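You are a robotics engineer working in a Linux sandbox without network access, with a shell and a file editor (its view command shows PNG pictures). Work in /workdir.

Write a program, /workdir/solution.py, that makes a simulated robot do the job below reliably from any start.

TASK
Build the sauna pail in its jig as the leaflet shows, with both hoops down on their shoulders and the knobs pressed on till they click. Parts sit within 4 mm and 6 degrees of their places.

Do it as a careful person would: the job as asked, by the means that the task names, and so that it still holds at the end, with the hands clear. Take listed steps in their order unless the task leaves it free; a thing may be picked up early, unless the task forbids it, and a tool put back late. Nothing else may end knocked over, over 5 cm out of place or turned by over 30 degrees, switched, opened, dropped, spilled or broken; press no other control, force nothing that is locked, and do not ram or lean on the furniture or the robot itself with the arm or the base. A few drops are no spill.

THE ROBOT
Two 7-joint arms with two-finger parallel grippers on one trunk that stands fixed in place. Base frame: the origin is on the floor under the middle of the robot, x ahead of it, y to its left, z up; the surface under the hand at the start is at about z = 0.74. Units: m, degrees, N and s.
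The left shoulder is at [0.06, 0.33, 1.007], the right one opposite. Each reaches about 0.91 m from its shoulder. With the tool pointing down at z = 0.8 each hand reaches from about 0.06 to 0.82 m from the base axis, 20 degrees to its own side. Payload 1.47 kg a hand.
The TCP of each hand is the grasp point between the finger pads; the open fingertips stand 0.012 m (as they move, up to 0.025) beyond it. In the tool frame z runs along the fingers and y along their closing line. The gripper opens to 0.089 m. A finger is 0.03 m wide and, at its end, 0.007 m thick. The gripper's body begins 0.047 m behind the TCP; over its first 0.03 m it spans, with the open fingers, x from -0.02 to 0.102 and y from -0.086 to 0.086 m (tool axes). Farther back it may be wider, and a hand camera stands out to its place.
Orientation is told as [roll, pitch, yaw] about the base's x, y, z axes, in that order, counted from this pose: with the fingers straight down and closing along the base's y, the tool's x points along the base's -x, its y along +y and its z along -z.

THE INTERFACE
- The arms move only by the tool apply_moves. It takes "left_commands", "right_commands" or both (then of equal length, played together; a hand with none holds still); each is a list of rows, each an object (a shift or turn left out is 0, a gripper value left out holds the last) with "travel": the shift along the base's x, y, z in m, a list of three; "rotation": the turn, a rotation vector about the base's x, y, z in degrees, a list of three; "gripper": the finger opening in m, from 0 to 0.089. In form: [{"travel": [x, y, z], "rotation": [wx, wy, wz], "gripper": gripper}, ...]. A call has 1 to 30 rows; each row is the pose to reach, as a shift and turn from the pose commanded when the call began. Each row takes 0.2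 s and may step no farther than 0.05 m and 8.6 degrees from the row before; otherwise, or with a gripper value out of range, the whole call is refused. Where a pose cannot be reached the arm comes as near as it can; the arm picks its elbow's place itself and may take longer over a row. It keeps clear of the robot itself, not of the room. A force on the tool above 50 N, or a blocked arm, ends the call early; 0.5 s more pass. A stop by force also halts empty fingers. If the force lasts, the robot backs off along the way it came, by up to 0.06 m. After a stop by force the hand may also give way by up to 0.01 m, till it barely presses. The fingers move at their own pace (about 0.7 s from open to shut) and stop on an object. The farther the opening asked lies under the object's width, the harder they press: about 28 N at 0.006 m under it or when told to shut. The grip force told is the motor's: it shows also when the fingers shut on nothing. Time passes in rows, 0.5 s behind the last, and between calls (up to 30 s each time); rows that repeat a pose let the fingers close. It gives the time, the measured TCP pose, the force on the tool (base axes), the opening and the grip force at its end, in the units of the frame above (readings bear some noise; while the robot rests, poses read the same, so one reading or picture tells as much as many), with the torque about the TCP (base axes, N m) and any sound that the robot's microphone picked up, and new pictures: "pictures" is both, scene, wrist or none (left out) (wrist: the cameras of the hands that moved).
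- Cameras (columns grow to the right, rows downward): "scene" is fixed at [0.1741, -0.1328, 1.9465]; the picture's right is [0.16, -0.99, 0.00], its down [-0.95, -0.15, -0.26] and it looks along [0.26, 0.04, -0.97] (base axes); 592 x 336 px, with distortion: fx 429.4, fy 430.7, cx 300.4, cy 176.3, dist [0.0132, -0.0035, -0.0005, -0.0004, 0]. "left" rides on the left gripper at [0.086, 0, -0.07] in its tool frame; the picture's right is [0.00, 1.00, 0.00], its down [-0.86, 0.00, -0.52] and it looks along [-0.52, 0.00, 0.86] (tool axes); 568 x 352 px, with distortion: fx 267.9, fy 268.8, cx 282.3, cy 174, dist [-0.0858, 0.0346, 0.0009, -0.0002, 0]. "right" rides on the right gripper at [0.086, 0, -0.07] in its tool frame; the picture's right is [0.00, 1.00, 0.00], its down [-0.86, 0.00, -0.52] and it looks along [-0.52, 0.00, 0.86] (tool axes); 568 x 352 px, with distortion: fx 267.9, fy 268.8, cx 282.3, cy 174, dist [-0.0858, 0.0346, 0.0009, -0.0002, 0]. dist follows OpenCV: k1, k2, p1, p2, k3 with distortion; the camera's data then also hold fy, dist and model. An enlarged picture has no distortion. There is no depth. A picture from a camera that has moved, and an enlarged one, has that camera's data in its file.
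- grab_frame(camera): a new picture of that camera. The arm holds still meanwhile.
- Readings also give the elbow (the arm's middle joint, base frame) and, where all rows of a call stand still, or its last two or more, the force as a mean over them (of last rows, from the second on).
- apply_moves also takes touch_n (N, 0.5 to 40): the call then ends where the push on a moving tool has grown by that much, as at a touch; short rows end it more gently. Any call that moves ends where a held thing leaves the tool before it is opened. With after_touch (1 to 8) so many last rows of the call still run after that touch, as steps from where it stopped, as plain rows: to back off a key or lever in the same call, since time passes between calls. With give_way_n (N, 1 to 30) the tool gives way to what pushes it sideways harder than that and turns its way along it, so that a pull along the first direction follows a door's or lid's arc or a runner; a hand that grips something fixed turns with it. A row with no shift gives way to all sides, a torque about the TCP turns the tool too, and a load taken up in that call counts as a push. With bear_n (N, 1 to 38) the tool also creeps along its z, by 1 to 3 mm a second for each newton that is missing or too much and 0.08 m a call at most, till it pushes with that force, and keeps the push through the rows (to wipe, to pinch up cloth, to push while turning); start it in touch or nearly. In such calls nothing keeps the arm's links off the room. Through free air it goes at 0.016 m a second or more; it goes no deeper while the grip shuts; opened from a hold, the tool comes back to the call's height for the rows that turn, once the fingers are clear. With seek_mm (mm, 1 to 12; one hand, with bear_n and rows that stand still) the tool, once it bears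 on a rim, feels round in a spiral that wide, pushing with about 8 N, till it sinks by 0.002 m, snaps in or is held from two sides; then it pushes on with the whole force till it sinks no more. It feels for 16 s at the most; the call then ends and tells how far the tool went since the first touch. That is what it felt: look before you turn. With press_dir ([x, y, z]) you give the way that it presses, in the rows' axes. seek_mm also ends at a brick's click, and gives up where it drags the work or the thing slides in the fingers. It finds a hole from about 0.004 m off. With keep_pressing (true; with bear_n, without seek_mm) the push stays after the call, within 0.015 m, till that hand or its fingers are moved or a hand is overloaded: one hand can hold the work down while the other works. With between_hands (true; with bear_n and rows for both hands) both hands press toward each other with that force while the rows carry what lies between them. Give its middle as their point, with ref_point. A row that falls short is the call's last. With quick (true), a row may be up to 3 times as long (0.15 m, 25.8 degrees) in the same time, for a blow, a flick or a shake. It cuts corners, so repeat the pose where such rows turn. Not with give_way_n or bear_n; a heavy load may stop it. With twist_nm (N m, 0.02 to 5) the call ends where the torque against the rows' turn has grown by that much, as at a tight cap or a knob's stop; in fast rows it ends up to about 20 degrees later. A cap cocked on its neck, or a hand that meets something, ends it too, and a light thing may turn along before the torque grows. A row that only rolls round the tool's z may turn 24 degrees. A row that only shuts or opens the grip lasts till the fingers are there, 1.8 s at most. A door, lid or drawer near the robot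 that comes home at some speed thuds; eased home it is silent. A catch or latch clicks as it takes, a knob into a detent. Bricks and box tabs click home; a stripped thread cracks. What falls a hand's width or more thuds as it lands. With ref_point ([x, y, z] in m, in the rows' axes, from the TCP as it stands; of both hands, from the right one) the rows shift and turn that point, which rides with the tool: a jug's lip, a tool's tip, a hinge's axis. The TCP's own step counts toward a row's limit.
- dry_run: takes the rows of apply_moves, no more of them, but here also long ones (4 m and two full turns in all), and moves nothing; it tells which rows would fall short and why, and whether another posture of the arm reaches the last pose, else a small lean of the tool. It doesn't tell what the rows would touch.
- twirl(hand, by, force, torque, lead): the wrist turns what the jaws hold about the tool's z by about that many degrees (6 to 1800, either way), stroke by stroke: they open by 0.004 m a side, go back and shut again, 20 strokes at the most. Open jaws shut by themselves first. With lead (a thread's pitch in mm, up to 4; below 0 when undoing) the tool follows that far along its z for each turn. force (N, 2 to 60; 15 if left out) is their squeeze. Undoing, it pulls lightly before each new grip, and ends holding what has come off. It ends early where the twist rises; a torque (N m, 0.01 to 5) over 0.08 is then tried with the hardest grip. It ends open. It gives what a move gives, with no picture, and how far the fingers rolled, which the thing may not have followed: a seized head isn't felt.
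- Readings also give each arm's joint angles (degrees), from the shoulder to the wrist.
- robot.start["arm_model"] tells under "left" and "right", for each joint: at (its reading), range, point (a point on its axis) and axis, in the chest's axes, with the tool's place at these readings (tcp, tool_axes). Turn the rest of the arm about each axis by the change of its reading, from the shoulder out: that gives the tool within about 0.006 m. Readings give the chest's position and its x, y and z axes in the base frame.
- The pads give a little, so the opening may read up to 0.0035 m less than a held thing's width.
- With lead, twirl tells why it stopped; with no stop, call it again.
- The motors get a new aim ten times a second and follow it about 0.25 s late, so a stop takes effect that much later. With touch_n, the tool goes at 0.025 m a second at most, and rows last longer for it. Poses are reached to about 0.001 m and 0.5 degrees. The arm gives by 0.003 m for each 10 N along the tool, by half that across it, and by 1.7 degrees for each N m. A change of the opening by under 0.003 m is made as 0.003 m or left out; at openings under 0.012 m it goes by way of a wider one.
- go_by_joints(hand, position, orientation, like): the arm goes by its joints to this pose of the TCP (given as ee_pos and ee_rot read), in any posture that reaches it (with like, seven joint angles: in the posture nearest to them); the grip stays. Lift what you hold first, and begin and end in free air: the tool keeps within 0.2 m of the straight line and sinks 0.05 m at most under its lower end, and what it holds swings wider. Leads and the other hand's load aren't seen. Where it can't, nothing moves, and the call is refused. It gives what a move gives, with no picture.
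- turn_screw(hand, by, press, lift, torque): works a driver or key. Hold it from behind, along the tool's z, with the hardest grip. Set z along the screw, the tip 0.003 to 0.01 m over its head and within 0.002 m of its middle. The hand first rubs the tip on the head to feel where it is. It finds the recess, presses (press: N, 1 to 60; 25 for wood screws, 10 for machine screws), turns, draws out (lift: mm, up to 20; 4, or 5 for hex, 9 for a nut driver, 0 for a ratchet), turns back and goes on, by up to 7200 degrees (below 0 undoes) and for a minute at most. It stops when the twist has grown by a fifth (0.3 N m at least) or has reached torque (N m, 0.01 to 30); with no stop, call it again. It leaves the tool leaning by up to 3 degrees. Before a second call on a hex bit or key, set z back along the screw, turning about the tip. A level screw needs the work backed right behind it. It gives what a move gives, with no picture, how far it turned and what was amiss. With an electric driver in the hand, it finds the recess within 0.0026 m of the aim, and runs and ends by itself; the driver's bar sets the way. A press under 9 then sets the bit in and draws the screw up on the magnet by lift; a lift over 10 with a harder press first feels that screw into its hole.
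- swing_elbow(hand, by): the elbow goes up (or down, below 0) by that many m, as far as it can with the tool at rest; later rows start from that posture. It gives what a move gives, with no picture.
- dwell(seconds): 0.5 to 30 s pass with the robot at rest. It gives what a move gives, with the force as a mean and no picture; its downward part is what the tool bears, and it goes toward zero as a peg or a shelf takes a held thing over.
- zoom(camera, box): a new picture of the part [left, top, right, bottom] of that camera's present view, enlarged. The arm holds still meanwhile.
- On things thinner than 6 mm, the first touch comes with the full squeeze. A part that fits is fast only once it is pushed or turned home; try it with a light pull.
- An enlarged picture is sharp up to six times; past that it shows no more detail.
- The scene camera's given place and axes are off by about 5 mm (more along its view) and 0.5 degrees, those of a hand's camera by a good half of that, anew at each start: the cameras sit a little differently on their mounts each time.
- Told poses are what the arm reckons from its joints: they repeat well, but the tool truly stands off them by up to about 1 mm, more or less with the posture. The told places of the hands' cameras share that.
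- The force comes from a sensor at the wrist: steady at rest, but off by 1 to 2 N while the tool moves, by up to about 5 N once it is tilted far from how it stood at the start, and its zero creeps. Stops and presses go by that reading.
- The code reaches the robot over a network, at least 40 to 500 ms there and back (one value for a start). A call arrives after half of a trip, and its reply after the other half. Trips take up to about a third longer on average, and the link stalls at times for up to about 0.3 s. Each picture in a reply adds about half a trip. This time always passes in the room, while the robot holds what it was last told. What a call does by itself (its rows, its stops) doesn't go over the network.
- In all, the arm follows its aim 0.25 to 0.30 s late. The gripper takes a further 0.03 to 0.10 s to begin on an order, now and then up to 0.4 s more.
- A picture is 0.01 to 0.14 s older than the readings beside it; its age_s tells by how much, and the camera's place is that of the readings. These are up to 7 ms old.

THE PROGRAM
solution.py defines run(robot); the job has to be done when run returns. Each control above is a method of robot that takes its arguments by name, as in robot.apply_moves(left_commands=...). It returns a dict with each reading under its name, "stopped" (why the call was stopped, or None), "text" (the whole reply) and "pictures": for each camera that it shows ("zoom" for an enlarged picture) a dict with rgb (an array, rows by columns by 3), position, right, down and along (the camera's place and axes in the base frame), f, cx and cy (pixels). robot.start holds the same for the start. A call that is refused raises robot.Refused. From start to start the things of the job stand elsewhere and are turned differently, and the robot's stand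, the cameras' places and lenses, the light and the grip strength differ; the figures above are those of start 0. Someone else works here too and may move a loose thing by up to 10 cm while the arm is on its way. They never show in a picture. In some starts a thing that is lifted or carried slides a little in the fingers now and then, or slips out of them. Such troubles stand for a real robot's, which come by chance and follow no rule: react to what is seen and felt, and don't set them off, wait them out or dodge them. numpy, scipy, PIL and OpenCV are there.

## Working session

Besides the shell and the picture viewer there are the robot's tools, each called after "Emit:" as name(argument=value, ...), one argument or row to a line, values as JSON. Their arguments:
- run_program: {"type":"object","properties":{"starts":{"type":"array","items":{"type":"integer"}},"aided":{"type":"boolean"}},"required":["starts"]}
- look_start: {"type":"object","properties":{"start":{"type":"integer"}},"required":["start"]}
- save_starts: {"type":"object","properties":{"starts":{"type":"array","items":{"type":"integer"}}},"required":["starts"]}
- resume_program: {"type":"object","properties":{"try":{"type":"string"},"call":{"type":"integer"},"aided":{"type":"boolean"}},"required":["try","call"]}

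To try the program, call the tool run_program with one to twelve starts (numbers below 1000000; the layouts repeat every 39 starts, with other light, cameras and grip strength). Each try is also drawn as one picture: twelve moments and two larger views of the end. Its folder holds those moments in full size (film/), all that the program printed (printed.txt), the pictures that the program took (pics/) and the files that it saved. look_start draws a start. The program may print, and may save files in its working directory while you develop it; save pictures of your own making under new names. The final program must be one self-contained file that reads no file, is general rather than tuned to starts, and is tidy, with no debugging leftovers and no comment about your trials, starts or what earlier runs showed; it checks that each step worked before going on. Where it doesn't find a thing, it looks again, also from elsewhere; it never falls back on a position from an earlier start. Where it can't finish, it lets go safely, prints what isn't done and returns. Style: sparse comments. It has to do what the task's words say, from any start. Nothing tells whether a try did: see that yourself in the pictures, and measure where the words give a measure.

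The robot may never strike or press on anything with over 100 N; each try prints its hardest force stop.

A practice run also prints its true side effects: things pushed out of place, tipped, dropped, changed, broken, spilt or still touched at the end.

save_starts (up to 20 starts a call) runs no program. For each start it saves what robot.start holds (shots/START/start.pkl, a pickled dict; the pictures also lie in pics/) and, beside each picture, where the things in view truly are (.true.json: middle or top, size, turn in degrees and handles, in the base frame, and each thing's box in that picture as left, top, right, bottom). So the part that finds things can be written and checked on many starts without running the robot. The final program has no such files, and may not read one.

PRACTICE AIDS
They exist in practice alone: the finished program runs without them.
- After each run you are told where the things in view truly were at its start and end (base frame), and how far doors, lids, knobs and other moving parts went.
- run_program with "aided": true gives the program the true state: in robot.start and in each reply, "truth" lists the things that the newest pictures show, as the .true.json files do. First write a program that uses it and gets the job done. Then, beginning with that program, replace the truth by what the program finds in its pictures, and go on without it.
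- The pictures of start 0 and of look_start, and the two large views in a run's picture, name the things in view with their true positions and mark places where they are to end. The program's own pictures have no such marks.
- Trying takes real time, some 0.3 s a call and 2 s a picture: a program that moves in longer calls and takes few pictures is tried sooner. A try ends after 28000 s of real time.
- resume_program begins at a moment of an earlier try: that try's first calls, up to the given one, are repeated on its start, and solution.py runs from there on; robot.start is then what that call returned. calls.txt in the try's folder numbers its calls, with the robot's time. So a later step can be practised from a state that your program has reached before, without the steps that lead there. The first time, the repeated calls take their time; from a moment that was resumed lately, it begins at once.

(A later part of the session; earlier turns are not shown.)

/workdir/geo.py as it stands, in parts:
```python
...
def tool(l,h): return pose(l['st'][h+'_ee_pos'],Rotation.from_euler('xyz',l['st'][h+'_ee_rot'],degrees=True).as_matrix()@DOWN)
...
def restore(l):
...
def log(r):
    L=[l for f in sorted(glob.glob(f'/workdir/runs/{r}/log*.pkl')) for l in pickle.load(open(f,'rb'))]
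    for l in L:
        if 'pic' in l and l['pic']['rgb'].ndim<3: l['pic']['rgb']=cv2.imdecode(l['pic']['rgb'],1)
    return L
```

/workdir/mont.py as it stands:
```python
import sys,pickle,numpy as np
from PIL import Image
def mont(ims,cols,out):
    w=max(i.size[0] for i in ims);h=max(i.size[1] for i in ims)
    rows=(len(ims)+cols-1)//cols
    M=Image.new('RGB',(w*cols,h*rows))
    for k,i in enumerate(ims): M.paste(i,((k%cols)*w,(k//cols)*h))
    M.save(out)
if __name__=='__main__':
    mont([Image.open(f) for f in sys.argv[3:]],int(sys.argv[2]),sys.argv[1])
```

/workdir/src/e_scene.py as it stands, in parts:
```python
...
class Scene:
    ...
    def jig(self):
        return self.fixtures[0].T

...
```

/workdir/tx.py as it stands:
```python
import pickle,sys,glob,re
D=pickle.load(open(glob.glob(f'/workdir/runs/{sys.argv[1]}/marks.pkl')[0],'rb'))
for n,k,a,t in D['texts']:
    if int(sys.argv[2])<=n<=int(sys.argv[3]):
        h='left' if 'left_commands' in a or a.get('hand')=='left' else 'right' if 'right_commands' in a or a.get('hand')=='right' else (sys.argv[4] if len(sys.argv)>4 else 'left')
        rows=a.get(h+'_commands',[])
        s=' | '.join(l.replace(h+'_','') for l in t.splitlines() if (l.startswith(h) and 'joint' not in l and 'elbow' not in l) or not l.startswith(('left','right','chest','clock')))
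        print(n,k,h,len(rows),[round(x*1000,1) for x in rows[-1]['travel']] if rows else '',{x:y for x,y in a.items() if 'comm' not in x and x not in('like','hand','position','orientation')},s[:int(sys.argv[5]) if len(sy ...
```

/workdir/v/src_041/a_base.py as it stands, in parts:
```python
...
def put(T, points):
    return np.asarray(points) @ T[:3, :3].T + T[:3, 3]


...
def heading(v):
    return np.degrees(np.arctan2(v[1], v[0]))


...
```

Emit:
run_program(
  starts=[340,341,342,343,346,347,349],
  aided=true,
)

```text
start 340: the program ran to its end; ended at 1242 s after 760 calls; force stops 0; side effects: none; picture: runs/043_start340/film.png
truly, at the start (base frame, m): tall brown stave middle [0.556, -0.264, 0.839], turned -46.0 degrees; short pale stave middle [0.405, -0.108, 0.802], turned 45.0 degrees; short pale stave middle [0.395, -0.494, 0.802], turned -101.0 degrees; short pale stave middle [0.386, 0.003, 0.802], turned -51.0 degrees; short pale stave middle [0.464, -0.162, 0.802], turned 118.0 degrees; short pale stave middle [0.332, 0.066, 0.802], turned 15.0 degrees; short pale stave middle [0.38, -0.439, 0.802], turned 101.0 degrees; tall brown stave middle [0.658, -0.056, 0.839], turned 24.0 degrees; short pale stave middle [0.711, -0.05, 0.802], turned 159.0 degrees; short pale stave middle [0.705, 0.133, 0.802], turned 101.0 degrees; short pale stave middle [0.391, 0.276, 0.802], turned -179.0 degrees; short pale stave middle [0.681, 0.076, 0.802], turned 152.0 degrees; short pale stave middle [0.371, 0.164, 0.814], turned -8.0 degrees; short pale stave middle [0.464, 0.404, 0.802], turned -163.0 degrees; wide copper hoop middle [0.644, 0.35, 0.748], turned 162.0 degrees; narrow copper hoop middle [0.664, -0.41, 0.748],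 turned 21.0 degrees
truly, at the end (base frame, m): tall brown stave middle [0.53, -0.106, 0.849], turned -90.0 degrees; short pale stave middle [0.497, 0.038, 0.812], turned 116.0 degrees; short pale stave middle [0.604, -0.045, 0.812], turned -12.0 degrees; short pale stave middle [0.589, -0.078, 0.812], turned -38.0 degrees; short pale stave middle [0.472, -0.078, 0.812], turned -141.0 degrees; short pale stave middle [0.562, 0.039, 0.812], turned 65.0 degrees; short pale stave middle [0.589, 0.018, 0.812], turned 40.0 degrees; tall brown stave middle [0.53, 0.045, 0.849], turned 91.0 degrees; short pale stave middle [0.456, -0.048, 0.812], turned -167.0 degrees; short pale stave middle [0.457, -0.013, 0.812], turned 167.0 degrees; short pale stave middle [0.603, -0.012, 0.812], turned 14.0 degrees; short pale stave middle [0.471, 0.017, 0.812], turned 142.0 degrees; short pale stave middle [0.563, -0.098, 0.812], turned -64.0 degrees; short pale stave middle [0.498, -0.099, 0.812], turned -116.0 degrees; wide copper hoop middle [0.53, -0.031, 0.788], turned -138.0 degrees; narrow copper hoop middle [0.53, -0.03, 0.854], turned 134.0 degrees
[]
The pail is built.
clock 1241.9 cpu 43 MB 519

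start 341: the program ran to its end; ended at 1208 s after 753 calls; force stops 0; side effects: none; picture: runs/043_start341/film.png
truly, at the start (base frame, m): tall brown stave middle [0.602, -0.262, 0.839], turned 134.0 degrees; short pale stave middle [0.672, 0.0, 0.802], turned 106.0 degrees; short pale stave middle [0.391, -0.43, 0.802], turned 67.0 degrees; short pale stave middle [0.347, -0.339, 0.802], turned 127.0 degrees; short pale stave middle [0.474, 0.075, 0.802], turned -178.0 degrees; short pale stave middle [0.362, -0.04, 0.802], turned -79.0 degrees; short pale stave middle [0.391, -0.237, 0.802], turned -142.0 degrees; tall brown stave middle [0.378, 0.069, 0.839], turned -132.0 degrees; short pale stave middle [0.606, 0.145, 0.814], turned 0.0 degrees; short pale stave middle [0.697, 0.136, 0.802], turned 136.0 degrees; short pale stave middle [0.601, 0.07, 0.802], turned 120.0 degrees; short pale stave middle [0.668, 0.076, 0.802], turned -162.0 degrees; short pale stave middle [0.367, 0.376, 0.802], turned -157.0 degrees; short pale stave middle [0.391, -0.115, 0.802], turned 46.0 degrees; wide copper hoop middle [0.658, 0.324, 0.748], turned -142.0 degrees; narrow copper hoop middle [0.58, -0.475, 0.748], turned -96.0 degrees
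truly, at the end (base frame, m): tall brown stave middle [0.531, -0.105, 0.849], turned -90.0 degrees; short pale stave middle [0.498, 0.039, 0.812], turned 116.0 degrees; short pale stave middle [0.604, -0.015, 0.812], turned 13.0 degrees; short pale stave middle [0.563, 0.039, 0.812], turned 65.0 degrees; short pale stave middle [0.472, 0.018, 0.812], turned 141.0 degrees; short pale stave middle [0.564, -0.098, 0.812], turned -65.0 degrees; short pale stave middle [0.59, -0.078, 0.812], turned -39.0 degrees; tall brown stave middle [0.53, 0.046, 0.849], turned 90.0 degrees; short pale stave middle [0.498, -0.099, 0.812], turned -116.0 degrees; short pale stave middle [0.457, -0.046, 0.812], turned -167.0 degrees; short pale stave middle [0.457, -0.012, 0.812], turned 166.0 degrees; short pale stave middle [0.472, -0.079, 0.812], turned -141.0 degrees; short pale stave middle [0.59, 0.017, 0.812], turned 38.0 degrees; short pale stave middle [0.604, -0.048, 0.812], turned -13.0 degrees; wide copper hoop middle [0.53, -0.03, 0.788], turned -15.0 degrees; narrow copper hoop middle [0.531, -0.03, 0.854], turned -138.0 degrees
[]
The pail is built.
clock 1208.2 cpu 47 MB 520

start 342: the program ran to its end; ended at 1926 s after 923 calls; force stops 0; side effects: none; picture: runs/043_start342/film.png
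truly, at the start (base frame, m): tall brown stave middle [0.48, -0.246, 0.839], turned -39.0 degrees; short pale stave middle [0.559, 0.106, 0.802], turned -118.0 degrees; short pale stave middle [0.589, -0.23, 0.802], turned -56.0 degrees; short pale stave middle [0.247, -0.215, 0.802], turned -58.0 degrees; short pale stave middle [0.249, 0.046, 0.802], turned -77.0 degrees; short pale stave middle [0.265, -0.376, 0.802], turned 100.0 degrees; short pale stave middle [0.403, -0.214, 0.802], turned -133.0 degrees; tall brown stave middle [0.592, -0.039, 0.839], turned -149.0 degrees; short pale stave middle [0.323, -0.04, 0.802], turned 161.0 degrees; short pale stave middle [0.603, 0.188, 0.802], turned -153.0 degrees; short pale stave middle [0.295, -0.101, 0.749], turned 8.0 degrees; short pale stave middle [0.355, 0.246, 0.802], turned 119.0 degrees; short pale stave middle [0.323, 0.109, 0.802], turned -105.0 degrees; short pale stave middle [0.242, 0.278, 0.802], turned -21.0 degrees; wide copper hoop middle [0.536, 0.373, 0.748], turned 24.0 degrees; narrow copper hoop middle [0.401, -0.448, 0.748], turned 86.0 degrees
truly, at the end (base frame, m): tall brown stave middle [0.429, 0.096, 0.85], turned 90.0 degrees; short pale stave middle [0.559, 0.106, 0.802], turned -118.0 degrees; short pale stave middle [0.589, -0.23, 0.802], turned -56.0 degrees; short pale stave middle [0.247, -0.215, 0.802], turned -58.0 degrees; short pale stave middle [0.249, 0.046, 0.802], turned -77.0 degrees; short pale stave middle [0.265, -0.376, 0.802], turned 100.0 degrees; short pale stave middle [0.403, -0.214, 0.802], turned -133.0 degrees; tall brown stave middle [0.599, -0.044, 0.839], turned -146.0 degrees; short pale stave middle [0.323, -0.04, 0.802], turned 161.0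 degrees; short pale stave middle [0.603, 0.188, 0.802], turned -153.0 degrees; short pale stave middle [0.57, -0.359, 0.749], turned 45.0 degrees; short pale stave middle [0.355, 0.246, 0.802], turned 119.0 degrees; short pale stave middle [0.323, 0.109, 0.802], turned -105.0 degrees; short pale stave middle [0.242, 0.278, 0.802], turned -21.0 degrees; wide copper hoop middle [0.536, 0.373, 0.748], turned 24.0 degrees; narrow copper hoop middle [0.401, -0.448, 0.748], turned 86.0 degrees
[('a stave would not go in.', 6)]
hort stave, short stave, short stave, short stave, short stave, short stave, short stave, short stave, wide hoop, narrow hoop, handle bar, knob, knob.
clock 1925.6 cpu 120 MB 519

start 343: the program ran to its end; ended at 1359 s after 767 calls; force stops 0; side effects: none; picture: runs/043_start343/film.png
truly, at the start (base frame, m): tall brown stave middle [0.676, -0.14, 0.839], turned 126.0 degrees; short pale stave middle [0.423, -0.37, 0.802], turned -86.0 degrees; short pale stave middle [0.49, -0.449, 0.802], turned 44.0 degrees; short pale stave middle [0.463, -0.506, 0.802], turned 145.0 degrees; short pale stave middle [0.337, -0.047, 0.802], turned 97.0 degrees; short pale stave middle [0.695, -0.212, 0.802], turned 65.0 degrees; short pale stave middle [0.352, -0.515, 0.802], turned -23.0 degrees; tall brown stave middle [0.658, -0.081, 0.839], turned 83.0 degrees; short pale stave middle [0.359, 0.168, 0.802], turned 88.0 degrees; short pale stave middle [0.358, 0.224, 0.802], turned 50.0 degrees; short pale stave middle [0.645, 0.12, 0.802], turned -29.0 degrees; short pale stave middle [0.401, -0.057, 0.802], turned -121.0 degrees; short pale stave middle [0.382, -0.14, 0.802], turned -96.0 degrees; short pale stave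 middle [0.531, 0.11, 0.802], turned 28.0 degrees; wide copper hoop middle [0.658, 0.312, 0.748], turned 32.0 degrees; narrow copper hoop middle [0.628, -0.55, 0.748], turned -170.0 degrees
truly, at the end (base frame, m): tall brown stave middle [0.531, -0.055, 0.849], turned 90.0 degrees; short pale stave middle [0.472, -0.082, 0.812], turned 141.0 degrees; short pale stave middle [0.498, -0.062, 0.812], turned 115.0 degrees; short pale stave middle [0.498, -0.198, 0.812], turned -115.0 degrees; short pale stave middle [0.563, -0.062, 0.812], turned 65.0 degrees; short pale stave middle [0.456, -0.113, 0.812], turned 165.0 degrees; short pale stave middle [0.563, -0.198, 0.812], turned -64.0 degrees; tall brown stave middle [0.53, -0.205, 0.849], turned -90.0 degrees; short pale stave middle [0.589, -0.177, 0.812], turned -39.0 degrees; short pale stave middle [0.589, -0.083, 0.812], turned 39.0 degrees; short pale stave middle [0.456, -0.146, 0.812], turned -168.0 degrees; short pale stave middle [0.604, -0.146, 0.812], turned -13.0 degrees; short pale stave middle [0.604, -0.112, 0.812], turned 13.0 degrees; short pale stave middle [0.471, -0.178, 0.812], turned -140.0 degrees; wide copper hoop middle [0.53, -0.129, 0.788], turned -35.0 degrees; narrow copper hoop middle [0.53, -0.13, 0.854], turned 88.0 degrees
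[]
The pail is built.
clock 1358.8 cpu 48 MB 518

start 346: the program ran to its end; ended at 1509 s after 791 calls; force stops 0; side effects: none; picture: runs/043_start346/film.png
truly, at the start (base frame, m): tall brown stave middle [0.525, -0.26, 0.839], turned 141.0 degrees; short pale stave middle [0.489, -0.156, 0.802], turned -89.0 degrees; short pale stave middle [0.437, -0.426, 0.802], turned 132.0 degrees; short pale stave middle [0.329, -0.086, 0.802], turned -52.0 degrees; short pale stave middle [0.644, -0.117, 0.802], turned 69.0 degrees; short pale stave middle [0.402, -0.261, 0.802], turned 8.0 degrees; short pale stave middle [0.408, -0.356, 0.802], turned 95.0 degrees; tall brown stave middle [0.586, 0.113, 0.839], turned -110.0 degrees; short pale stave middle [0.323, 0.237, 0.802], turned 59.0 degrees; short pale stave middle [0.29, 0.316, 0.802], turned -44.0 degrees; short pale stave middle [0.66, -0.072, 0.802], turned 110.0 degrees; short pale stave middle [0.356, 0.026, 0.802], turned 126.0 degrees; short pale stave middle [0.658, 0.064, 0.802], turned -8.0 degrees; short pale stave middle [0.299, 0.369, 0.802], turned 116.0 degrees; wide copper hoop middle [0.488, 0.298, 0.748], turned 86.0 degrees; narrow copper hoop middle [0.581, -0.434, 0.748], turned 70.0 degrees
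truly, at the end (base frame, m): tall brown stave middle [0.481, 0.045, 0.849], turned 90.0 degrees; short pale stave middle [0.406, -0.048, 0.812], turned -167.0 degrees; short pale stave middle [0.448, -0.1, 0.813], turned -115.0 degrees; short pale stave middle [0.514, -0.099, 0.812], turned -64.0 degrees; short pale stave middle [0.448, 0.038, 0.812], turned 116.0 degrees; short pale stave middle [0.422, -0.079, 0.812], turned -141.0 degrees; short pale stave middle [0.421, 0.017, 0.812], turned 142.0 degrees; tall brown stave middle [0.481, -0.106, 0.849], turned -90.0 degrees; short pale stave middle [0.513, 0.038, 0.813], turned 65.0 degrees; short pale stave middle [0.54, -0.078, 0.812], turned -38.0 degrees; short pale stave middle [0.553, -0.047, 0.812], turned -13.0 degrees; short pale stave middle [0.539, 0.017, 0.812], turned 38.0 degrees; short pale stave middle [0.406, -0.013, 0.812], turned 167.0 degrees; short pale stave middle [0.553, -0.014, 0.812], turned 13.0 degrees; wide copper hoop middle [0.48, -0.03, 0.788], turned -35.0 degrees; narrow copper hoop middle [0.48, -0.031, 0.854], turned 29.0 degrees
[]
The pail is built.
clock 1507.9 cpu 48 MB 518

start 347: the program ran to its end; ended at 1393 s after 754 calls; force stops 0; side effects: none; picture: runs/043_start347/film.png
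truly, at the start (base frame, m): tall brown stave middle [0.4, -0.204, 0.839], turned 155.0 degrees; short pale stave middle [0.476, 0.024, 0.802], turned -112.0 degrees; short pale stave middle [0.391, -0.436, 0.802], turned 137.0 degrees; short pale stave middle [0.62, -0.063, 0.802], turned -177.0 degrees; short pale stave middle [0.541, -0.14, 0.802], turned 86.0 degrees; short pale stave middle [0.232, -0.251, 0.802], turned -92.0 degrees; short pale stave middle [0.568, -0.313, 0.802], turned 126.0 degrees; tall brown stave middle [0.562, -0.053, 0.839], turned 107.0 degrees; short pale stave middle [0.281, 0.162, 0.802], turned -38.0 degrees; short pale stave middle [0.258, 0.301, 0.802], turned 150.0 degrees; short pale stave middle [0.268, -0.018, 0.802], turned -8.0 degrees; short pale stave middle [0.581, 0.03, 0.802], turned -47.0 degrees; short pale stave middle [0.279, -0.121, 0.802], turned -96.0 degrees; short pale stave middle [0.369, 0.28, 0.802], turned 25.0 degrees; wide copper hoop middle [0.604, 0.247, 0.748], turned -75.0 degrees; narrow copper hoop middle [0.58, -0.463, 0.748], turned -63.0 degrees
truly, at the end (base frame, m): tall brown stave middle [0.43, -0.005, 0.849], turned 90.0 degrees; short pale stave middle [0.357, -0.064, 0.812], turned 167.0 degrees; short pale stave middle [0.504, -0.095, 0.812], turned -12.0 degrees; short pale stave middle [0.49, -0.127, 0.812], turned -38.0 degrees; short pale stave middle [0.372, -0.033, 0.812], turned 141.0 degrees; short pale stave middle [0.464, -0.148, 0.812], turned -64.0 degrees; short pale stave middle [0.504, -0.062, 0.812], turned 14.0 degrees; tall brown stave middle [0.431, -0.156, 0.849], turned -89.0 degrees; short pale stave middle [0.357, -0.098, 0.812], turned -167.0 degrees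; short pale stave middle [0.399, -0.149, 0.812], turned -115.0 degrees; short pale stave middle [0.463, -0.011, 0.812], turned 65.0 degrees; short pale stave middle [0.398, -0.012, 0.812], turned 116.0 degrees; short pale stave middle [0.489, -0.032, 0.812], turned 39.0 degrees; short pale stave middle [0.373, -0.129, 0.812], turned -141.0 degrees; wide copper hoop middle [0.43, -0.08, 0.788], turned 161.0 degrees; narrow copper hoop middle [0.431, -0.081, 0.854], turned 29.0 degrees
[]
The pail is built.
clock 1392.3 cpu 48 MB 519

start 349: the program ran to its end; ended at 3676 s after 2325 calls; force stops 0; side effects: none; picture: runs/043_start349/film.png
truly, at the start (base frame, m): tall brown stave middle [0.592, -0.242, 0.839], turned -148.0 degrees; short pale stave middle [0.367, -0.436, 0.802], turned 74.0 degrees; short pale stave middle [0.578, -0.136, 0.802], turned 163.0 degrees; short pale stave middle [0.367, -0.584, 0.802], turned 12.0 degrees; short pale stave middle [0.26, -0.61, 0.802], turned 9.0 degrees; short pale stave middle [0.274, -0.557, 0.802], turned 70.0 degrees; short pale stave middle [0.374, -0.293, 0.802], turned 69.0 degrees; tall brown stave middle [0.331, 0.132, 0.839], turned 22.0 degrees; short pale stave middle [0.501, -0.054, 0.802], turned 79.0 degrees; short pale stave middle [0.32, -0.061, 0.802], turned 121.0 degrees; short pale stave middle [0.342, 0.051, 0.802], turned 33.0 degrees; short pale stave middle [0.254, -0.167, 0.802], turned -166.0 degrees; wide copper hoop middle [0.524, 0.136, 0.748], turned 81.0 degrees; narrow copper hoop middle [0.575, -0.542, 0.748], turned 78.0 degrees; pail handle bar middle [0.325, 0.218, 0.747], turned -178.0 degrees; handle knob middle [0.294, -0.224, 0.749], turned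 112.0 degrees
truly, at the end (base frame, m): tall brown stave middle [0.429, -0.255, 0.849], turned -91.0 degrees; short pale stave middle [0.37, -0.227, 0.812], turned -142.0 degrees; short pale stave middle [0.396, -0.248, 0.812], turned -116.0 degrees; short pale stave middle [0.397, -0.112, 0.812], turned 116.0 degrees; short pale stave middle [0.491, -0.135, 0.812], turned 37.0 degrees; short pale stave middle [0.488, -0.228, 0.812], turned -40.0 degrees; short pale stave middle [0.371, -0.133, 0.812], turned 141.0 degrees; tall brown stave middle [0.431, -0.105, 0.849], turned 89.0 degrees; short pale stave middle [0.356, -0.197, 0.812], turned -168.0 degrees; short pale stave middle [0.503, -0.199, 0.812], turned -14.0 degrees; short pale stave middle [0.462, -0.249, 0.812], turned -66.0 degrees; short pale stave middle [0.356, -0.163, 0.812], turned 167.0 degrees; short pale stave middle [0.465, -0.113, 0.812], turned 64.0 degrees; short pale stave middle [0.504, -0.166, 0.812], turned 12.0 degrees; wide copper hoop middle [0.431, -0.18, 0.788], turned 74.0 degrees; narrow copper hoop middle [0.43, -0.18, 0.854], turned 63.0 degrees
[('the wide hoop does not sit in the fingers as ', 1), ('the fingers missed a part.', 1), ('something has turned up.', 3), ('a narrow hoop is gone.', 1), ('stopped (right hand): the held thing left the', 1)]
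The pail is built.
clock 3676.2 cpu 196 MB 519
```

```bash
cd /workdir && sed -n 1,52p runs/043_start342/dev.txt | cut -c1-200; ls runs/043_start342/*.jpg | sed -n 1,14p
```

```text
@0 stock stock 0 built; missing [] [('short', [0.295, -0.1, 0.749], 88, 0.54, 2.92)]
@85  @85  drag short right [-0.035 -0.005]
  pick 0.62 2.99 [0.0014 1.1928]
@97  short stops 2 right [ 0.26  -0.104  0.749] tilt 89 tool 21 22 w 34 0.2 0.1 15.9 to [ 0.614 -0.314  0.74 ]
  pick 0.56 2.23 [0.001  0.3614]
  grip 0.0349 [-0.43 -0.9   0.77] [0.0003 0.476 ]
  lower True [ 7.1 -0.1  0.2]
@118  tall stops 0 right [ 0.479 -0.245  0.839] tilt 0 tool 0 0 w 9 0.0 0.0 0.0 to [0.429 0.09  0.75 ]
  pick 0.69 2.95 [0.0005 1.2028]
  grip 0.0096 [-0.07 -0.16  0.22] [0.0001 0.2842]
  held 0.65 0 [-0.7 -0.  -0.9] [ 0.5 -0.1 -0.3]
  target 0.62 [-1.  0. -0.]
  lower False [ 0.8 -0.8  0.1]
  lower True [ 0.5 -0.1  2.9]
  placed 0.59 [-0.3  0.   0.1] [-0.2 -0.  -0.2]
@147  tall stops 0 left [ 0.592 -0.038  0.839] tilt 0 tool 0 0 w 9 0.0 0.0 0.0 to [ 0.43  -0.047  0.75 ]
  pick 0.51 2.92 [0.0011 0.1918]
  grip 0.0096 [-0.04 -0.16 -0.14] [0.     0.1844]
  held 0.6 0 [-1.  -0.4  0.8] [ 0.4 -0.1 -0. ]
  target 0.57 [-1.8 -0.1  0. ]
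  lower False [-0.1  0.1 -0.1]
  lower True [ 0.2 -0.1 15.8]
  lower True [ 2.1  1.5 17.5]
  lower True [ 0.3 -0.  15.2]
  lower True [ 0.5  0.5 17.3]
  lower True [ 0.3 -0.1 16.9]
  lower True [ 1.7  0.5 18.3]
  held 0.62 0 [-0.9 -0.  -0. ] [ 0.  -0.5  0.2]
  target 0.37 [-1.6 -0.3  0. ]
  lower False [ 0.4  0.  -0. ]
  lower True [ 0.8  1.  15.9]
  lower True [ 0.5  0.4 17.7]
  lower True [ 0.5  0.5 15.2]
  lower True [ 0.6  1.5 17.4]
  lower True [ 0.4 -0.2 16.8]
  lower True [ 0.8  1.2 18.8]
  held 0.59 0 [-1.   0.1 -0.3] [ 0.1 -0.9 -0.1]
  target 0.4 [-1.6 -0.4 -0. ]
  lower False [ 0.9 -0.   0. ]
  lower True [ 0.5  0.3 13.7]
  lower True [ 1.7  0.8 15.3]
  lower True [-0.4  1.1 13.4]
  lower True [ 0.4  0.7 15.1]
  lower True [ 0.1  0.3 14.8]
  lower True [ 0.9  1.5 16.7]
Looking again: a stave would not go in.
  held 0.58 0 [-0.5 -0.1  0.4] [ 0.1 -0.9  0.3]
  lower False [-0.8 -0.2  1.6]
@237 stock stock 1 built; missing [] [('short', [0.571, -0.358, 0.746], 89, 0.59, 2.98)]
@288  tall stops 0 left [ 0.593 -0.038  0.839] tilt 0 tool 0 0 w 9 0.0 0.0 0.0 to [ 0.43  -0.047  0.75 ]
  pick 0.51 2.98 [0.0006 0.344 ]
  grip 0.0096 [-0.19  0.39 -0.54] [0.0005 0.16  ]
runs/043_start342/n001_pick.jpg
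runs/043_start342/n002_pick.jpg
runs/043_start342/n003_pick.jpg
runs/043_start342/n004_held.jpg
runs/043_start342/n005_target.jpg
runs/043_start342/n006_placed.jpg
runs/043_start342/n007_pick.jpg
runs/043_start342/n008_held.jpg
runs/043_start342/n009_target.jpg
runs/043_start342/n010_held.jpg
runs/043_start342/n011_target.jpg
runs/043_start342/n012_held.jpg
runs/043_start342/n013_target.jpg
runs/043_start342/n014_held.jpg
```

```bash
cd /workdir && awk 'NR>112' runs/043_start349/dev.txt | cut -c1-150 | head -120
```

```text
  placed 0.54 [ 0.1  0.2 -0.5] [0.2 0.6 0.2]
@514 examine examined [('t', 0.51, 2.92, [0.8, -1.5, 0.2]), ('t', 0.49, 2.97, [-0.6, 1.7, 0.3]), ('s', 0.4, 2.58, [0.9, -0.7, -0.6]), ('s', 0.46, 2.54
@524  wide stops 0 left [0.524 0.136 0.748] tilt 0 tool 0 0 w 4 0.0 0.0 0.0 to [ 0.43  -0.18   0.871]
  pick 0.44 2.64 [0.0029 1.8908]
  grip 0.0041 [0.54 0.05 0.25] [0.0003 0.2227]
Looking again: the wide hoop does not sit in the fingers as it should.
@543 stock stock 14 built; missing [] [('wide', [0.485, -0.065, 0.782], 5, 0.34, 2.86)]
@593 examine examined [('t', 0.21, 2.43, [46.4, -5.0, -6.8]), ('t', 0.52, 2.95, [0.6, 0.3, 0.2]), ('s', 0.4, 1.96, [-0.3, 0.6, -0.7]), ('s', 0.4, 2.6,
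straighten short
  grip 0.0111 [ 0.22 -0.1   0.19] [0.001  0.1583]
straighten short
  grip 0.0111 [ 0.34 -0.26  0.21] [0.0007 0.2957]
straighten short
  grip 0.0111 [0.45 0.25 0.11] [0.0005 0.6695]
straighten tall
  grip 0.0233 [0.4 0.  0.8] [0.0601 0.5414]
Looking again: the fingers missed a part.
@659 stock stock 14 built; missing [] [('wide', [0.485, -0.065, 0.782], 5, 0.31, 2.61)]
@709 examine examined [('t', 0.49, 2.85, [49.8, -2.4, -6.2]), ('t', 0.52, 2.93, [0.6, 0.3, 0.1]), ('s', 0.42, 2.48, [0.8, 3.0, -0.6]), ('s', 0.4, 2.61
straighten short
  grip 0.0111 [ 0.01 -0.33  0.66] [0.0004 0.3113]
straighten tall
  grip 0.0096 [ 0.19 -0.05  0.7 ] [0.0011 0.201 ]
@747 examine examined [('t', 0.46, 2.84, [1.1, -3.0, 0.2]), ('t', 0.52, 2.95, [0.6, 0.1, 0.4]), ('s', 0.45, 2.64, [4.1, -0.6, -0.3]), ('s', 0.4, 2.63,
straighten short
  grip 0.0111 [ 0.49 -0.13  0.3 ] [0.0001 0.3437]
straighten short
  grip 0.0111 [0.62 0.65 0.68] [0.0004 0.1031]
straighten short
  grip 0.0111 [0.5  0.12 0.22] [0.0006 0.2448]
@801 examine examined [('t', 0.29, 2.54, [10.3, -1.3, -0.8]), ('t', 0.51, 2.91, [1.7, -0.4, -0.6]), ('s', 0.31, 2.51, [0.8, 2.1, -0.8]), ('s', 0.3, 2.
straighten short
  grip 0.0111 [0.38 0.13 0.44] [0.0006 0.2955]
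straighten short
  grip 0.0111 [ 0.74 -0.12  0.72] [0.0007 0.3013]
straighten short
  grip 0.0111 [ 0.5  -0.23  0.36] [0.0011 0.1319]
straighten short
  grip 0.0111 [ 0.23 -0.18  0.3 ] [0.001  0.3648]
straighten short
  grip 0.0111 [0.28 0.05 0.27] [0.0008 0.222 ]
straighten short
  grip 0.0111 [0.59 0.03 0.04] [0.0008 0.5303]
straighten short
  grip 0.0111 [ 0.38 -0.17  0.13] [0.0006 0.1583]
straighten short
  grip 0.0111 [ 0.43 -0.04  0.06] [0.001 0.593]
straighten tall
  grip 0.0096 [0.68 0.69 0.04] [0.0007 0.2428]
@944 examine examined [('t', 0.41, 2.84, [0.4, -1.6, -0.7]), ('t', 0.46, 2.83, [1.5, -0.2, -0.7]), ('s', 0.37, 2.52, [1.2, -0.5, -1.0]), ('s', 0.3, 2.
straighten short
  grip 0.0111 [ 0.25 -0.3   0.18] [0.0002 0.3163]
straighten short
  grip 0.0111 [0.39 0.07 1.34] [0.0016 0.4392]
straighten short
  grip 0.0111 [ 0.35 -0.05 -0.03] [0.0004 0.1407]
@997 examine examined [('t', 0.36, 2.53, [9.7, -0.9, -0.9]), ('t', 0.51, 2.91, [1.5, -0.4, -0.9]), ('s', 0.37, 2.48, [0.8, 1.5, -1.0]), ('s', 0.31, 2.
straighten short
  grip 0.0111 [ 0.27 -0.75  0.21] [0.001  0.4376]
straighten short
  grip 0.0111 [ 0.56 -0.87  0.07] [0.0006 0.4394]
straighten short
  grip 0.0111 [ 0.33 -0.45  0.08] [0.0006 0.2283]
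straighten short
  grip 0.0111 [0.33 0.07 0.17] [0.0007 0.3421]
straighten tall
  grip 0.0096 [0.25 0.4  0.27] [0.0006 0.456 ]
@1078 examine examined [('t', 0.4, 2.84, [0.7, -1.1, -0.8]), ('t', 0.48, 2.84, [1.3, -0.4, -0.6]), ('s', 0.35, 2.55, [1.1, 0.2, -0.8]), ('s', 0.3, 2.4
straighten short
  grip 0.0111 [ 0.   -0.33  0.39] [0.0006 0.0286]
straighten short
Looking again: something has turned up.
@1106 stock stock 14 built; missing [] [('wide', [0.487, -0.065, 0.781], 5, 0.31, 2.79)]
@1156 examine examined [('t', 0.49, 2.79, [27.0, -2.5, -0.8]), ('t', 0.52, 2.94, [0.6, 0.1, 0.3]), ('s', 0.41, 2.15, [1.0, -0.3, -0.6]), ('s', 0.39, 2
straighten short
  grip 0.0111 [ 0.1  -0.43  0.83] [0.0006 0.1996]
straighten tall
  grip 0.0096 [-0.06 -0.57  0.82] [0.0009 0.3571]
@1195 examine examined [('t', 0.47, 2.84, [1.7, -1.4, 0.2]), ('t', 0.52, 2.94, [0.6, 0.0, 0.2]), ('s', 0.42, 2.62, [1.0, -0.2, -0.4]), ('s', 0.4, 2.62
straighten tall
  grip 0.0096 [ 0.21 -0.7   0.77] [0.0011 0.4493]
straighten short
  grip 0.0111 [ 0.11 -0.52  0.8 ] [0.0004 0.2387]
@1234 examine examined [('t', 0.46, 2.67, [8.8, -0.3, 0.0]), ('t', 0.52, 2.95, [0.7, 0.1, 0.3]), ('s', 0.41, 2.45, [-0.1, 1.4, -0.8]), ('s', 0.39, 2.6
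straighten short
  grip 0.0111 [ 0.04 -0.58  0.79] [0.0001 0.1607]
straighten tall
  grip 0.0096 [ 0.14 -0.26  0.75] [0.001  0.1524]
@1273 examine examined [('t', 0.48, 2.87, [1.4, -1.6, 0.2]), ('t', 0.51, 2.95, [0.7, -0.0, 0.4]), ('s', 0.42, 2.63, [1.4, -0.2, -0.4]), ('s', 0.4, 2.6
straighten short
  grip 0.0111 [ 0.32 -0.69  0.75] [0.0009 0.1629]
straighten short
  grip 0.0111 [-0.01 -0.57  0.79] [0.0005 0.4425]
straighten short
Looking again: something has turned up.
@1316 stock stock 14 built; missing [] [('wide', [0.486, -0.066, 0.782], 5, 0.33, 2.9)]
@1366 examine examined [('t', 0.49, 2.77, [22.6, -2.8, -0.6]), ('t', 0.52, 2.95, [0.5, -0.0, 0.3]), ('s', 0.4, 2.21, [1.0, -0.1, -0.7]), ('s', 0.41, 2
straighten short
  grip 0.0111 [0.47 0.16 0.91] [0.0005 0.2975]
straighten tall
  grip 0.0096 [ 0.   -0.13  0.9 ] [0.0009 0.3632]
@1405 examine examined [('t', 0.49, 2.83, [1.4, -1.7, 0.2]), ('t', 0.53, 2.94, [0.6, -0.1, 0.2]), ('s', 0.42, 2.62, [1.8, -0.4, -0.5]), ('s', 0.4, 2.5
straighten short
  grip 0.0111 [ 0.01 -0.62  1.02] [0.0005 0.1984]
straighten short
Looking again: something has turned up.
@1436 stock stock 14 built; missing [] [('wide', [0.487, -0.065, 0.781], 5, 0.29, 2.68)]
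@1486 examine examined [('t', 0.41, 2.71, [18.2, -2.7, -1.0]), ('t', 0.49, 2.79, [1.2, -0.6, -0.8]), ('s', 0.37, 2.32, [0.8, -0.4, -0.8]), ('s', 0.31,
straighten short
  grip 0.0111 [-0.09  0.11  1.36] [0.0004 0.2005]
straighten short
  grip 0.0111 [-0.15  0.31  1.13] [0.0004 0.4952]
straighten tall
  grip 0.0096 [-0.05  0.59  1.25] [0.0005 0.1153]
@1540 examine examined [('t', 0.4, 2.81, [0.4, -2.0, -0.7]), ('t', 0.49, 2.88, [1.4, -1.0, -0.7]), ('s', 0.39, 2.52, [1.3, -0.8, -0.9]), ('s', 0.3, 2.
straighten short
  grip 0.0111 [-0.1  -0.04  1.37] [0.0005 0.202 ]
straighten short
  grip 0.0111 [-0.3  -0.12  1.35] [0.0011 0.4605]
straighten short
```

```bash
cd /workdir && export OMP_NUM_THREADS=1; python tx.py 043_start342 160 180 left 330 | cut -c1-400; python - <<'E'
from geo import *
r='runs/043_start342/'
mont([Image.open(r+f) for f in ('n005_target.jpg','n009_target.jpg','n010_held.jpg','n011_target.jpg')],2,'v/a.png')
for l in log('043_start342'):
    if 'pic' in l and 140<l['n']<200:
        S,v,h=restore(l)
        print(l['n'],S.jig[:3,3].round(4),round(heading(S.jig[:,0]),2),h and put(v.tool@h.T,h.solid.middle).round(4),[(t['centre'],t['tilt'],t['yaw']) for t in l['truth'] if 'tall' in t['name']])
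E
```

```text
160 apply_moves left 5 [0.0, 0.0, 30.0] {} ee_pos: [0.5973, -0.036, 0.9454] | ee_rot: [-0.1, 0.0, 120.6] | ft_force: [-0.1, 0.2, -0.5] | wrist_torque: [-0.03, -0.02, -0.02] | grip_width: 0.0096 | finger_force: 27.9
161 apply_moves left 9 [-26.9, 19.3, 230.8] {} ee_pos: [0.5696, -0.0172, 1.1758] | ee_rot: [-4.1, 9.7, 120.8] | ft_force: [-0.4, -0.4, -0.5] | wrist_torque: [0.07, -0.05, 0.0] | grip_width: 0.0096 | finger_force: 27.7
162 go_by_joints left 0  {} ee_pos: [0.4292, -0.0481, 1.1753] | ee_rot: [0.1, 0.1, -179.9] | ft_force: [0.3, 0.3, -0.4] | wrist_torque: [-0.04, 0.04, -0.02] | grip_width: 0.0096 | finger_force: 27.7
163 apply_moves left 2 [0.5, -44.9, -15.0] {} ee_pos: [0.4295, -0.093, 1.1599] | ee_rot: [-0.1, 0.0, -180.0] | ft_force: [-0.2, 0.1, -0.4] | wrist_torque: [-0.02, -0.03, -0.01] | grip_width: 0.0096 | finger_force: 28.1
164 apply_moves left 6 [0.2, -0.0, -89.6] {} ee_pos: [0.4299, -0.093, 1.0709] | ee_rot: [-0.1, 0.0, -179.9] | ft_force: [-0.2, 0.6, -0.4] | wrist_torque: [-0.09, -0.03, -0.02] | grip_width: 0.0096 | finger_force: 27.9
165 dwell left 0  {'seconds': 0.5} ee_pos: [0.43, -0.0931, 1.0707] | ee_rot: [-0.1, 0.0, -180.0] | ft_force: [-0.1, 0.5, -0.7] | mean force: [-0.16, 0.51, -0.63] | wrist_torque: [-0.07, -0.02, -0.01] | grip_width: 0.0096 | finger_force: 28.4
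166 grab_frame left 0  {'camera': 'left'} taken
167 apply_moves left 6 [0.5, 46.6, 0.4] {} ee_pos: [0.4308, -0.0457, 1.0703] | ee_rot: [0.6, -0.2, -180.0] | ft_force: [-0.3, 0.3, -0.7] | mean force: [-0.33, 0.47, -0.68] | wrist_torque: [-0.05, -0.06, -0.02] | grip_width: 0.0096 | finger_force: 28.1
168 apply_moves left 1 [-0.3, -0.8, 0.8] {} ee_pos: [0.4306, -0.0474, 1.0713] | ee_rot: [0.3, 0.2, -180.0] | ft_force: [0.0, 0.1, -0.4] | wrist_torque: [-0.01, -0.01, -0.02] | grip_width: 0.0096 | finger_force: 28.1
169 apply_moves left 25 [-0.1, 0.9, -120.2] {'touch_n': 4} ee_pos: [0.4302, -0.0467, 0.951] | ee_rot: [0.3, 0.2, -179.5] | ft_force: [-0.1, 0.0, -0.7] | wrist_torque: [0.0, -0.02, -0.01] | grip_width: 0.0096 | finger_force: 27.9
170 apply_moves left 1 [0.3, 0.2, 0.1] {'touch_n': 2.5} ee_pos: [0.4313, -0.0462, 0.9513] | ee_rot: [0.3, 0.2, -180.0] | ft_force: [-0.2, 0.0, -0.3] | wrist_torque: [0.0, -0.03, -0.02] | grip_width: 0.0096 | finger_force: 28.1
171 apply_moves left 1 [-0.8, -0.3, -0.2] {} ee_pos: [0.4303, -0.0465, 0.9513] | ee_rot: [0.6, -0.3, -180.0] | ft_force: [-0.2, -0.1, -0.4] | wrist_torque: [0.02, -0.04, -0.01] | grip_width: 0.0096 | finger_force: 28.1
172 apply_moves left 1 [0.2, -0.0, -0.2] {} ee_pos: [0.4301, -0.0465, 0.951] | ee_rot: [0.3, 0.2, -180.0] | ft_force: [-0.1, 0.2, -0.6] | wrist_torque: [-0.03, -0.02, -0.01] | grip_width: 0.0096 | finger_force: 27.7
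173 apply_moves left 20 [0.4, -0.0, -28.9] {'touch_n': 4} ee_pos: [0.4303, -0.0464, 0.9379] | ee_rot: [0.5, 0.1, -180.0] | ft_force: [-0.4, -0.4, 0.5] | wrist_torque: [-0.17, -0.04, -0.01] | grip_width: 0.0096 | finger_force: 27.6 | stopped in row 12 (left hand): the force on the tool changed by as much as was asked; the commanded pose now lies on the row's line, as far along as the to
174 apply_moves left 12 [0.2, -0.1, -17.8] {'touch_n': 12} ee_pos: [0.4313, -0.0474, 0.9376] | ee_rot: [0.8, 0.3, 180.0] | ft_force: [0.1, -0.9, 0.8] | wrist_torque: [-0.16, -0.08, -0.01] | grip_width: 0.0096 | finger_force: 27.8 | stopped in row 9 (left hand): the force on the tool changed by as much as was asked; the commanded pose now lies on the row's line, as far along as the tool 
175 apply_moves left 8 [-0.8, -2.1, 13.5] {} ee_pos: [0.4294, -0.0487, 0.9509] | ee_rot: [0.2, 0.0, -180.0] | ft_force: [0.0, 0.2, -0.5] | wrist_torque: [-0.03, 0.0, -0.02] | grip_width: 0.0096 | finger_force: 28.0
176 apply_moves left 1 [1.1, -0.8, 0.2] {} ee_pos: [0.4308, -0.0494, 0.9502] | ee_rot: [0.2, -0.1, -179.9] | ft_force: [-0.3, 0.2, -0.6] | wrist_torque: [-0.02, -0.04, -0.01] | grip_width: 0.0096 | finger_force: 27.8
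177 apply_moves left 19 [-0.3, -0.1, -28.1] {'touch_n': 4} ee_pos: [0.4307, -0.0501, 0.9373] | ee_rot: [0.3, 0.0, -180.0] | ft_force: [0.1, -0.3, 0.3] | wrist_torque: [-0.04, 0.0, -0.02] | grip_width: 0.0096 | finger_force: 27.7 | stopped in row 12 (left hand): the force on the tool changed by as much as was asked; the commanded pose now lies on the row's line, as far along as the tool 
178 apply_moves left 12 [-0.2, 0.6, -17.2] {'touch_n': 12} ee_pos: [0.4309, -0.05, 0.9374] | ee_rot: [0.4, 0.1, 180.0] | ft_force: [0.1, -0.1, 0.4] | wrist_torque: [-0.01, -0.07, -0.02] | grip_width: 0.0096 | finger_force: 27.6 | stopped in row 8 (left hand): the force on the tool changed by as much as was asked; the commanded pose now lies on the row's line, as far along as the tool go
179 apply_moves left 4 [-0.4, 5.5, 1.2] {} ee_pos: [0.4299, -0.0443, 0.9391] | ee_rot: [0.7, 0.1, -179.5] | ft_force: [-0.4, -1.0, 0.8] | wrist_torque: [-0.15, -0.03, -0.02] | grip_width: 0.0096 | finger_force: 27.8
180 apply_moves left 1 [0.6, -0.2, -0.5] {} ee_pos: [0.4309, -0.0451, 0.9388] | ee_rot: [0.3, -0.1, 179.9] | ft_force: [-0.6, -1.1, 2.3] | wrist_torque: [-0.13, 0.06, -0.01] | grip_width: 0.0096 | finger_force: 28.6
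146 [0.4295 0.0214 0.74  ] 0.09 None [([0.429, 0.096, 0.85], 0, 90.0), ([0.592, -0.039, 0.839], 0, -149.0)]
151 [0.4295 0.0214 0.74  ] 0.09 None [([0.429, 0.096, 0.85], 0, 90.0), ([0.592, -0.039, 0.839], 0, -149.0)]
154 [0.4295 0.0214 0.74  ] 0.09 None [([0.429, 0.096, 0.85], 0, 90.0), ([0.592, -0.039, 0.839], 0, -149.0)]
166 [0.4295 0.0214 0.74  ] 0.09 [ 0.43   -0.0984  0.9949] [([0.429, 0.096, 0.85], 0, 90.0), ([0.429, -0.099, 0.995], 1, -90.0)]
187 [0.4295 0.0214 0.74  ] 0.09 [ 0.4299 -0.0985  0.994 ] [([0.429, 0.096, 0.85], 0, 90.0), ([0.429, -0.1, 0.995], 1, -90.0)]
```

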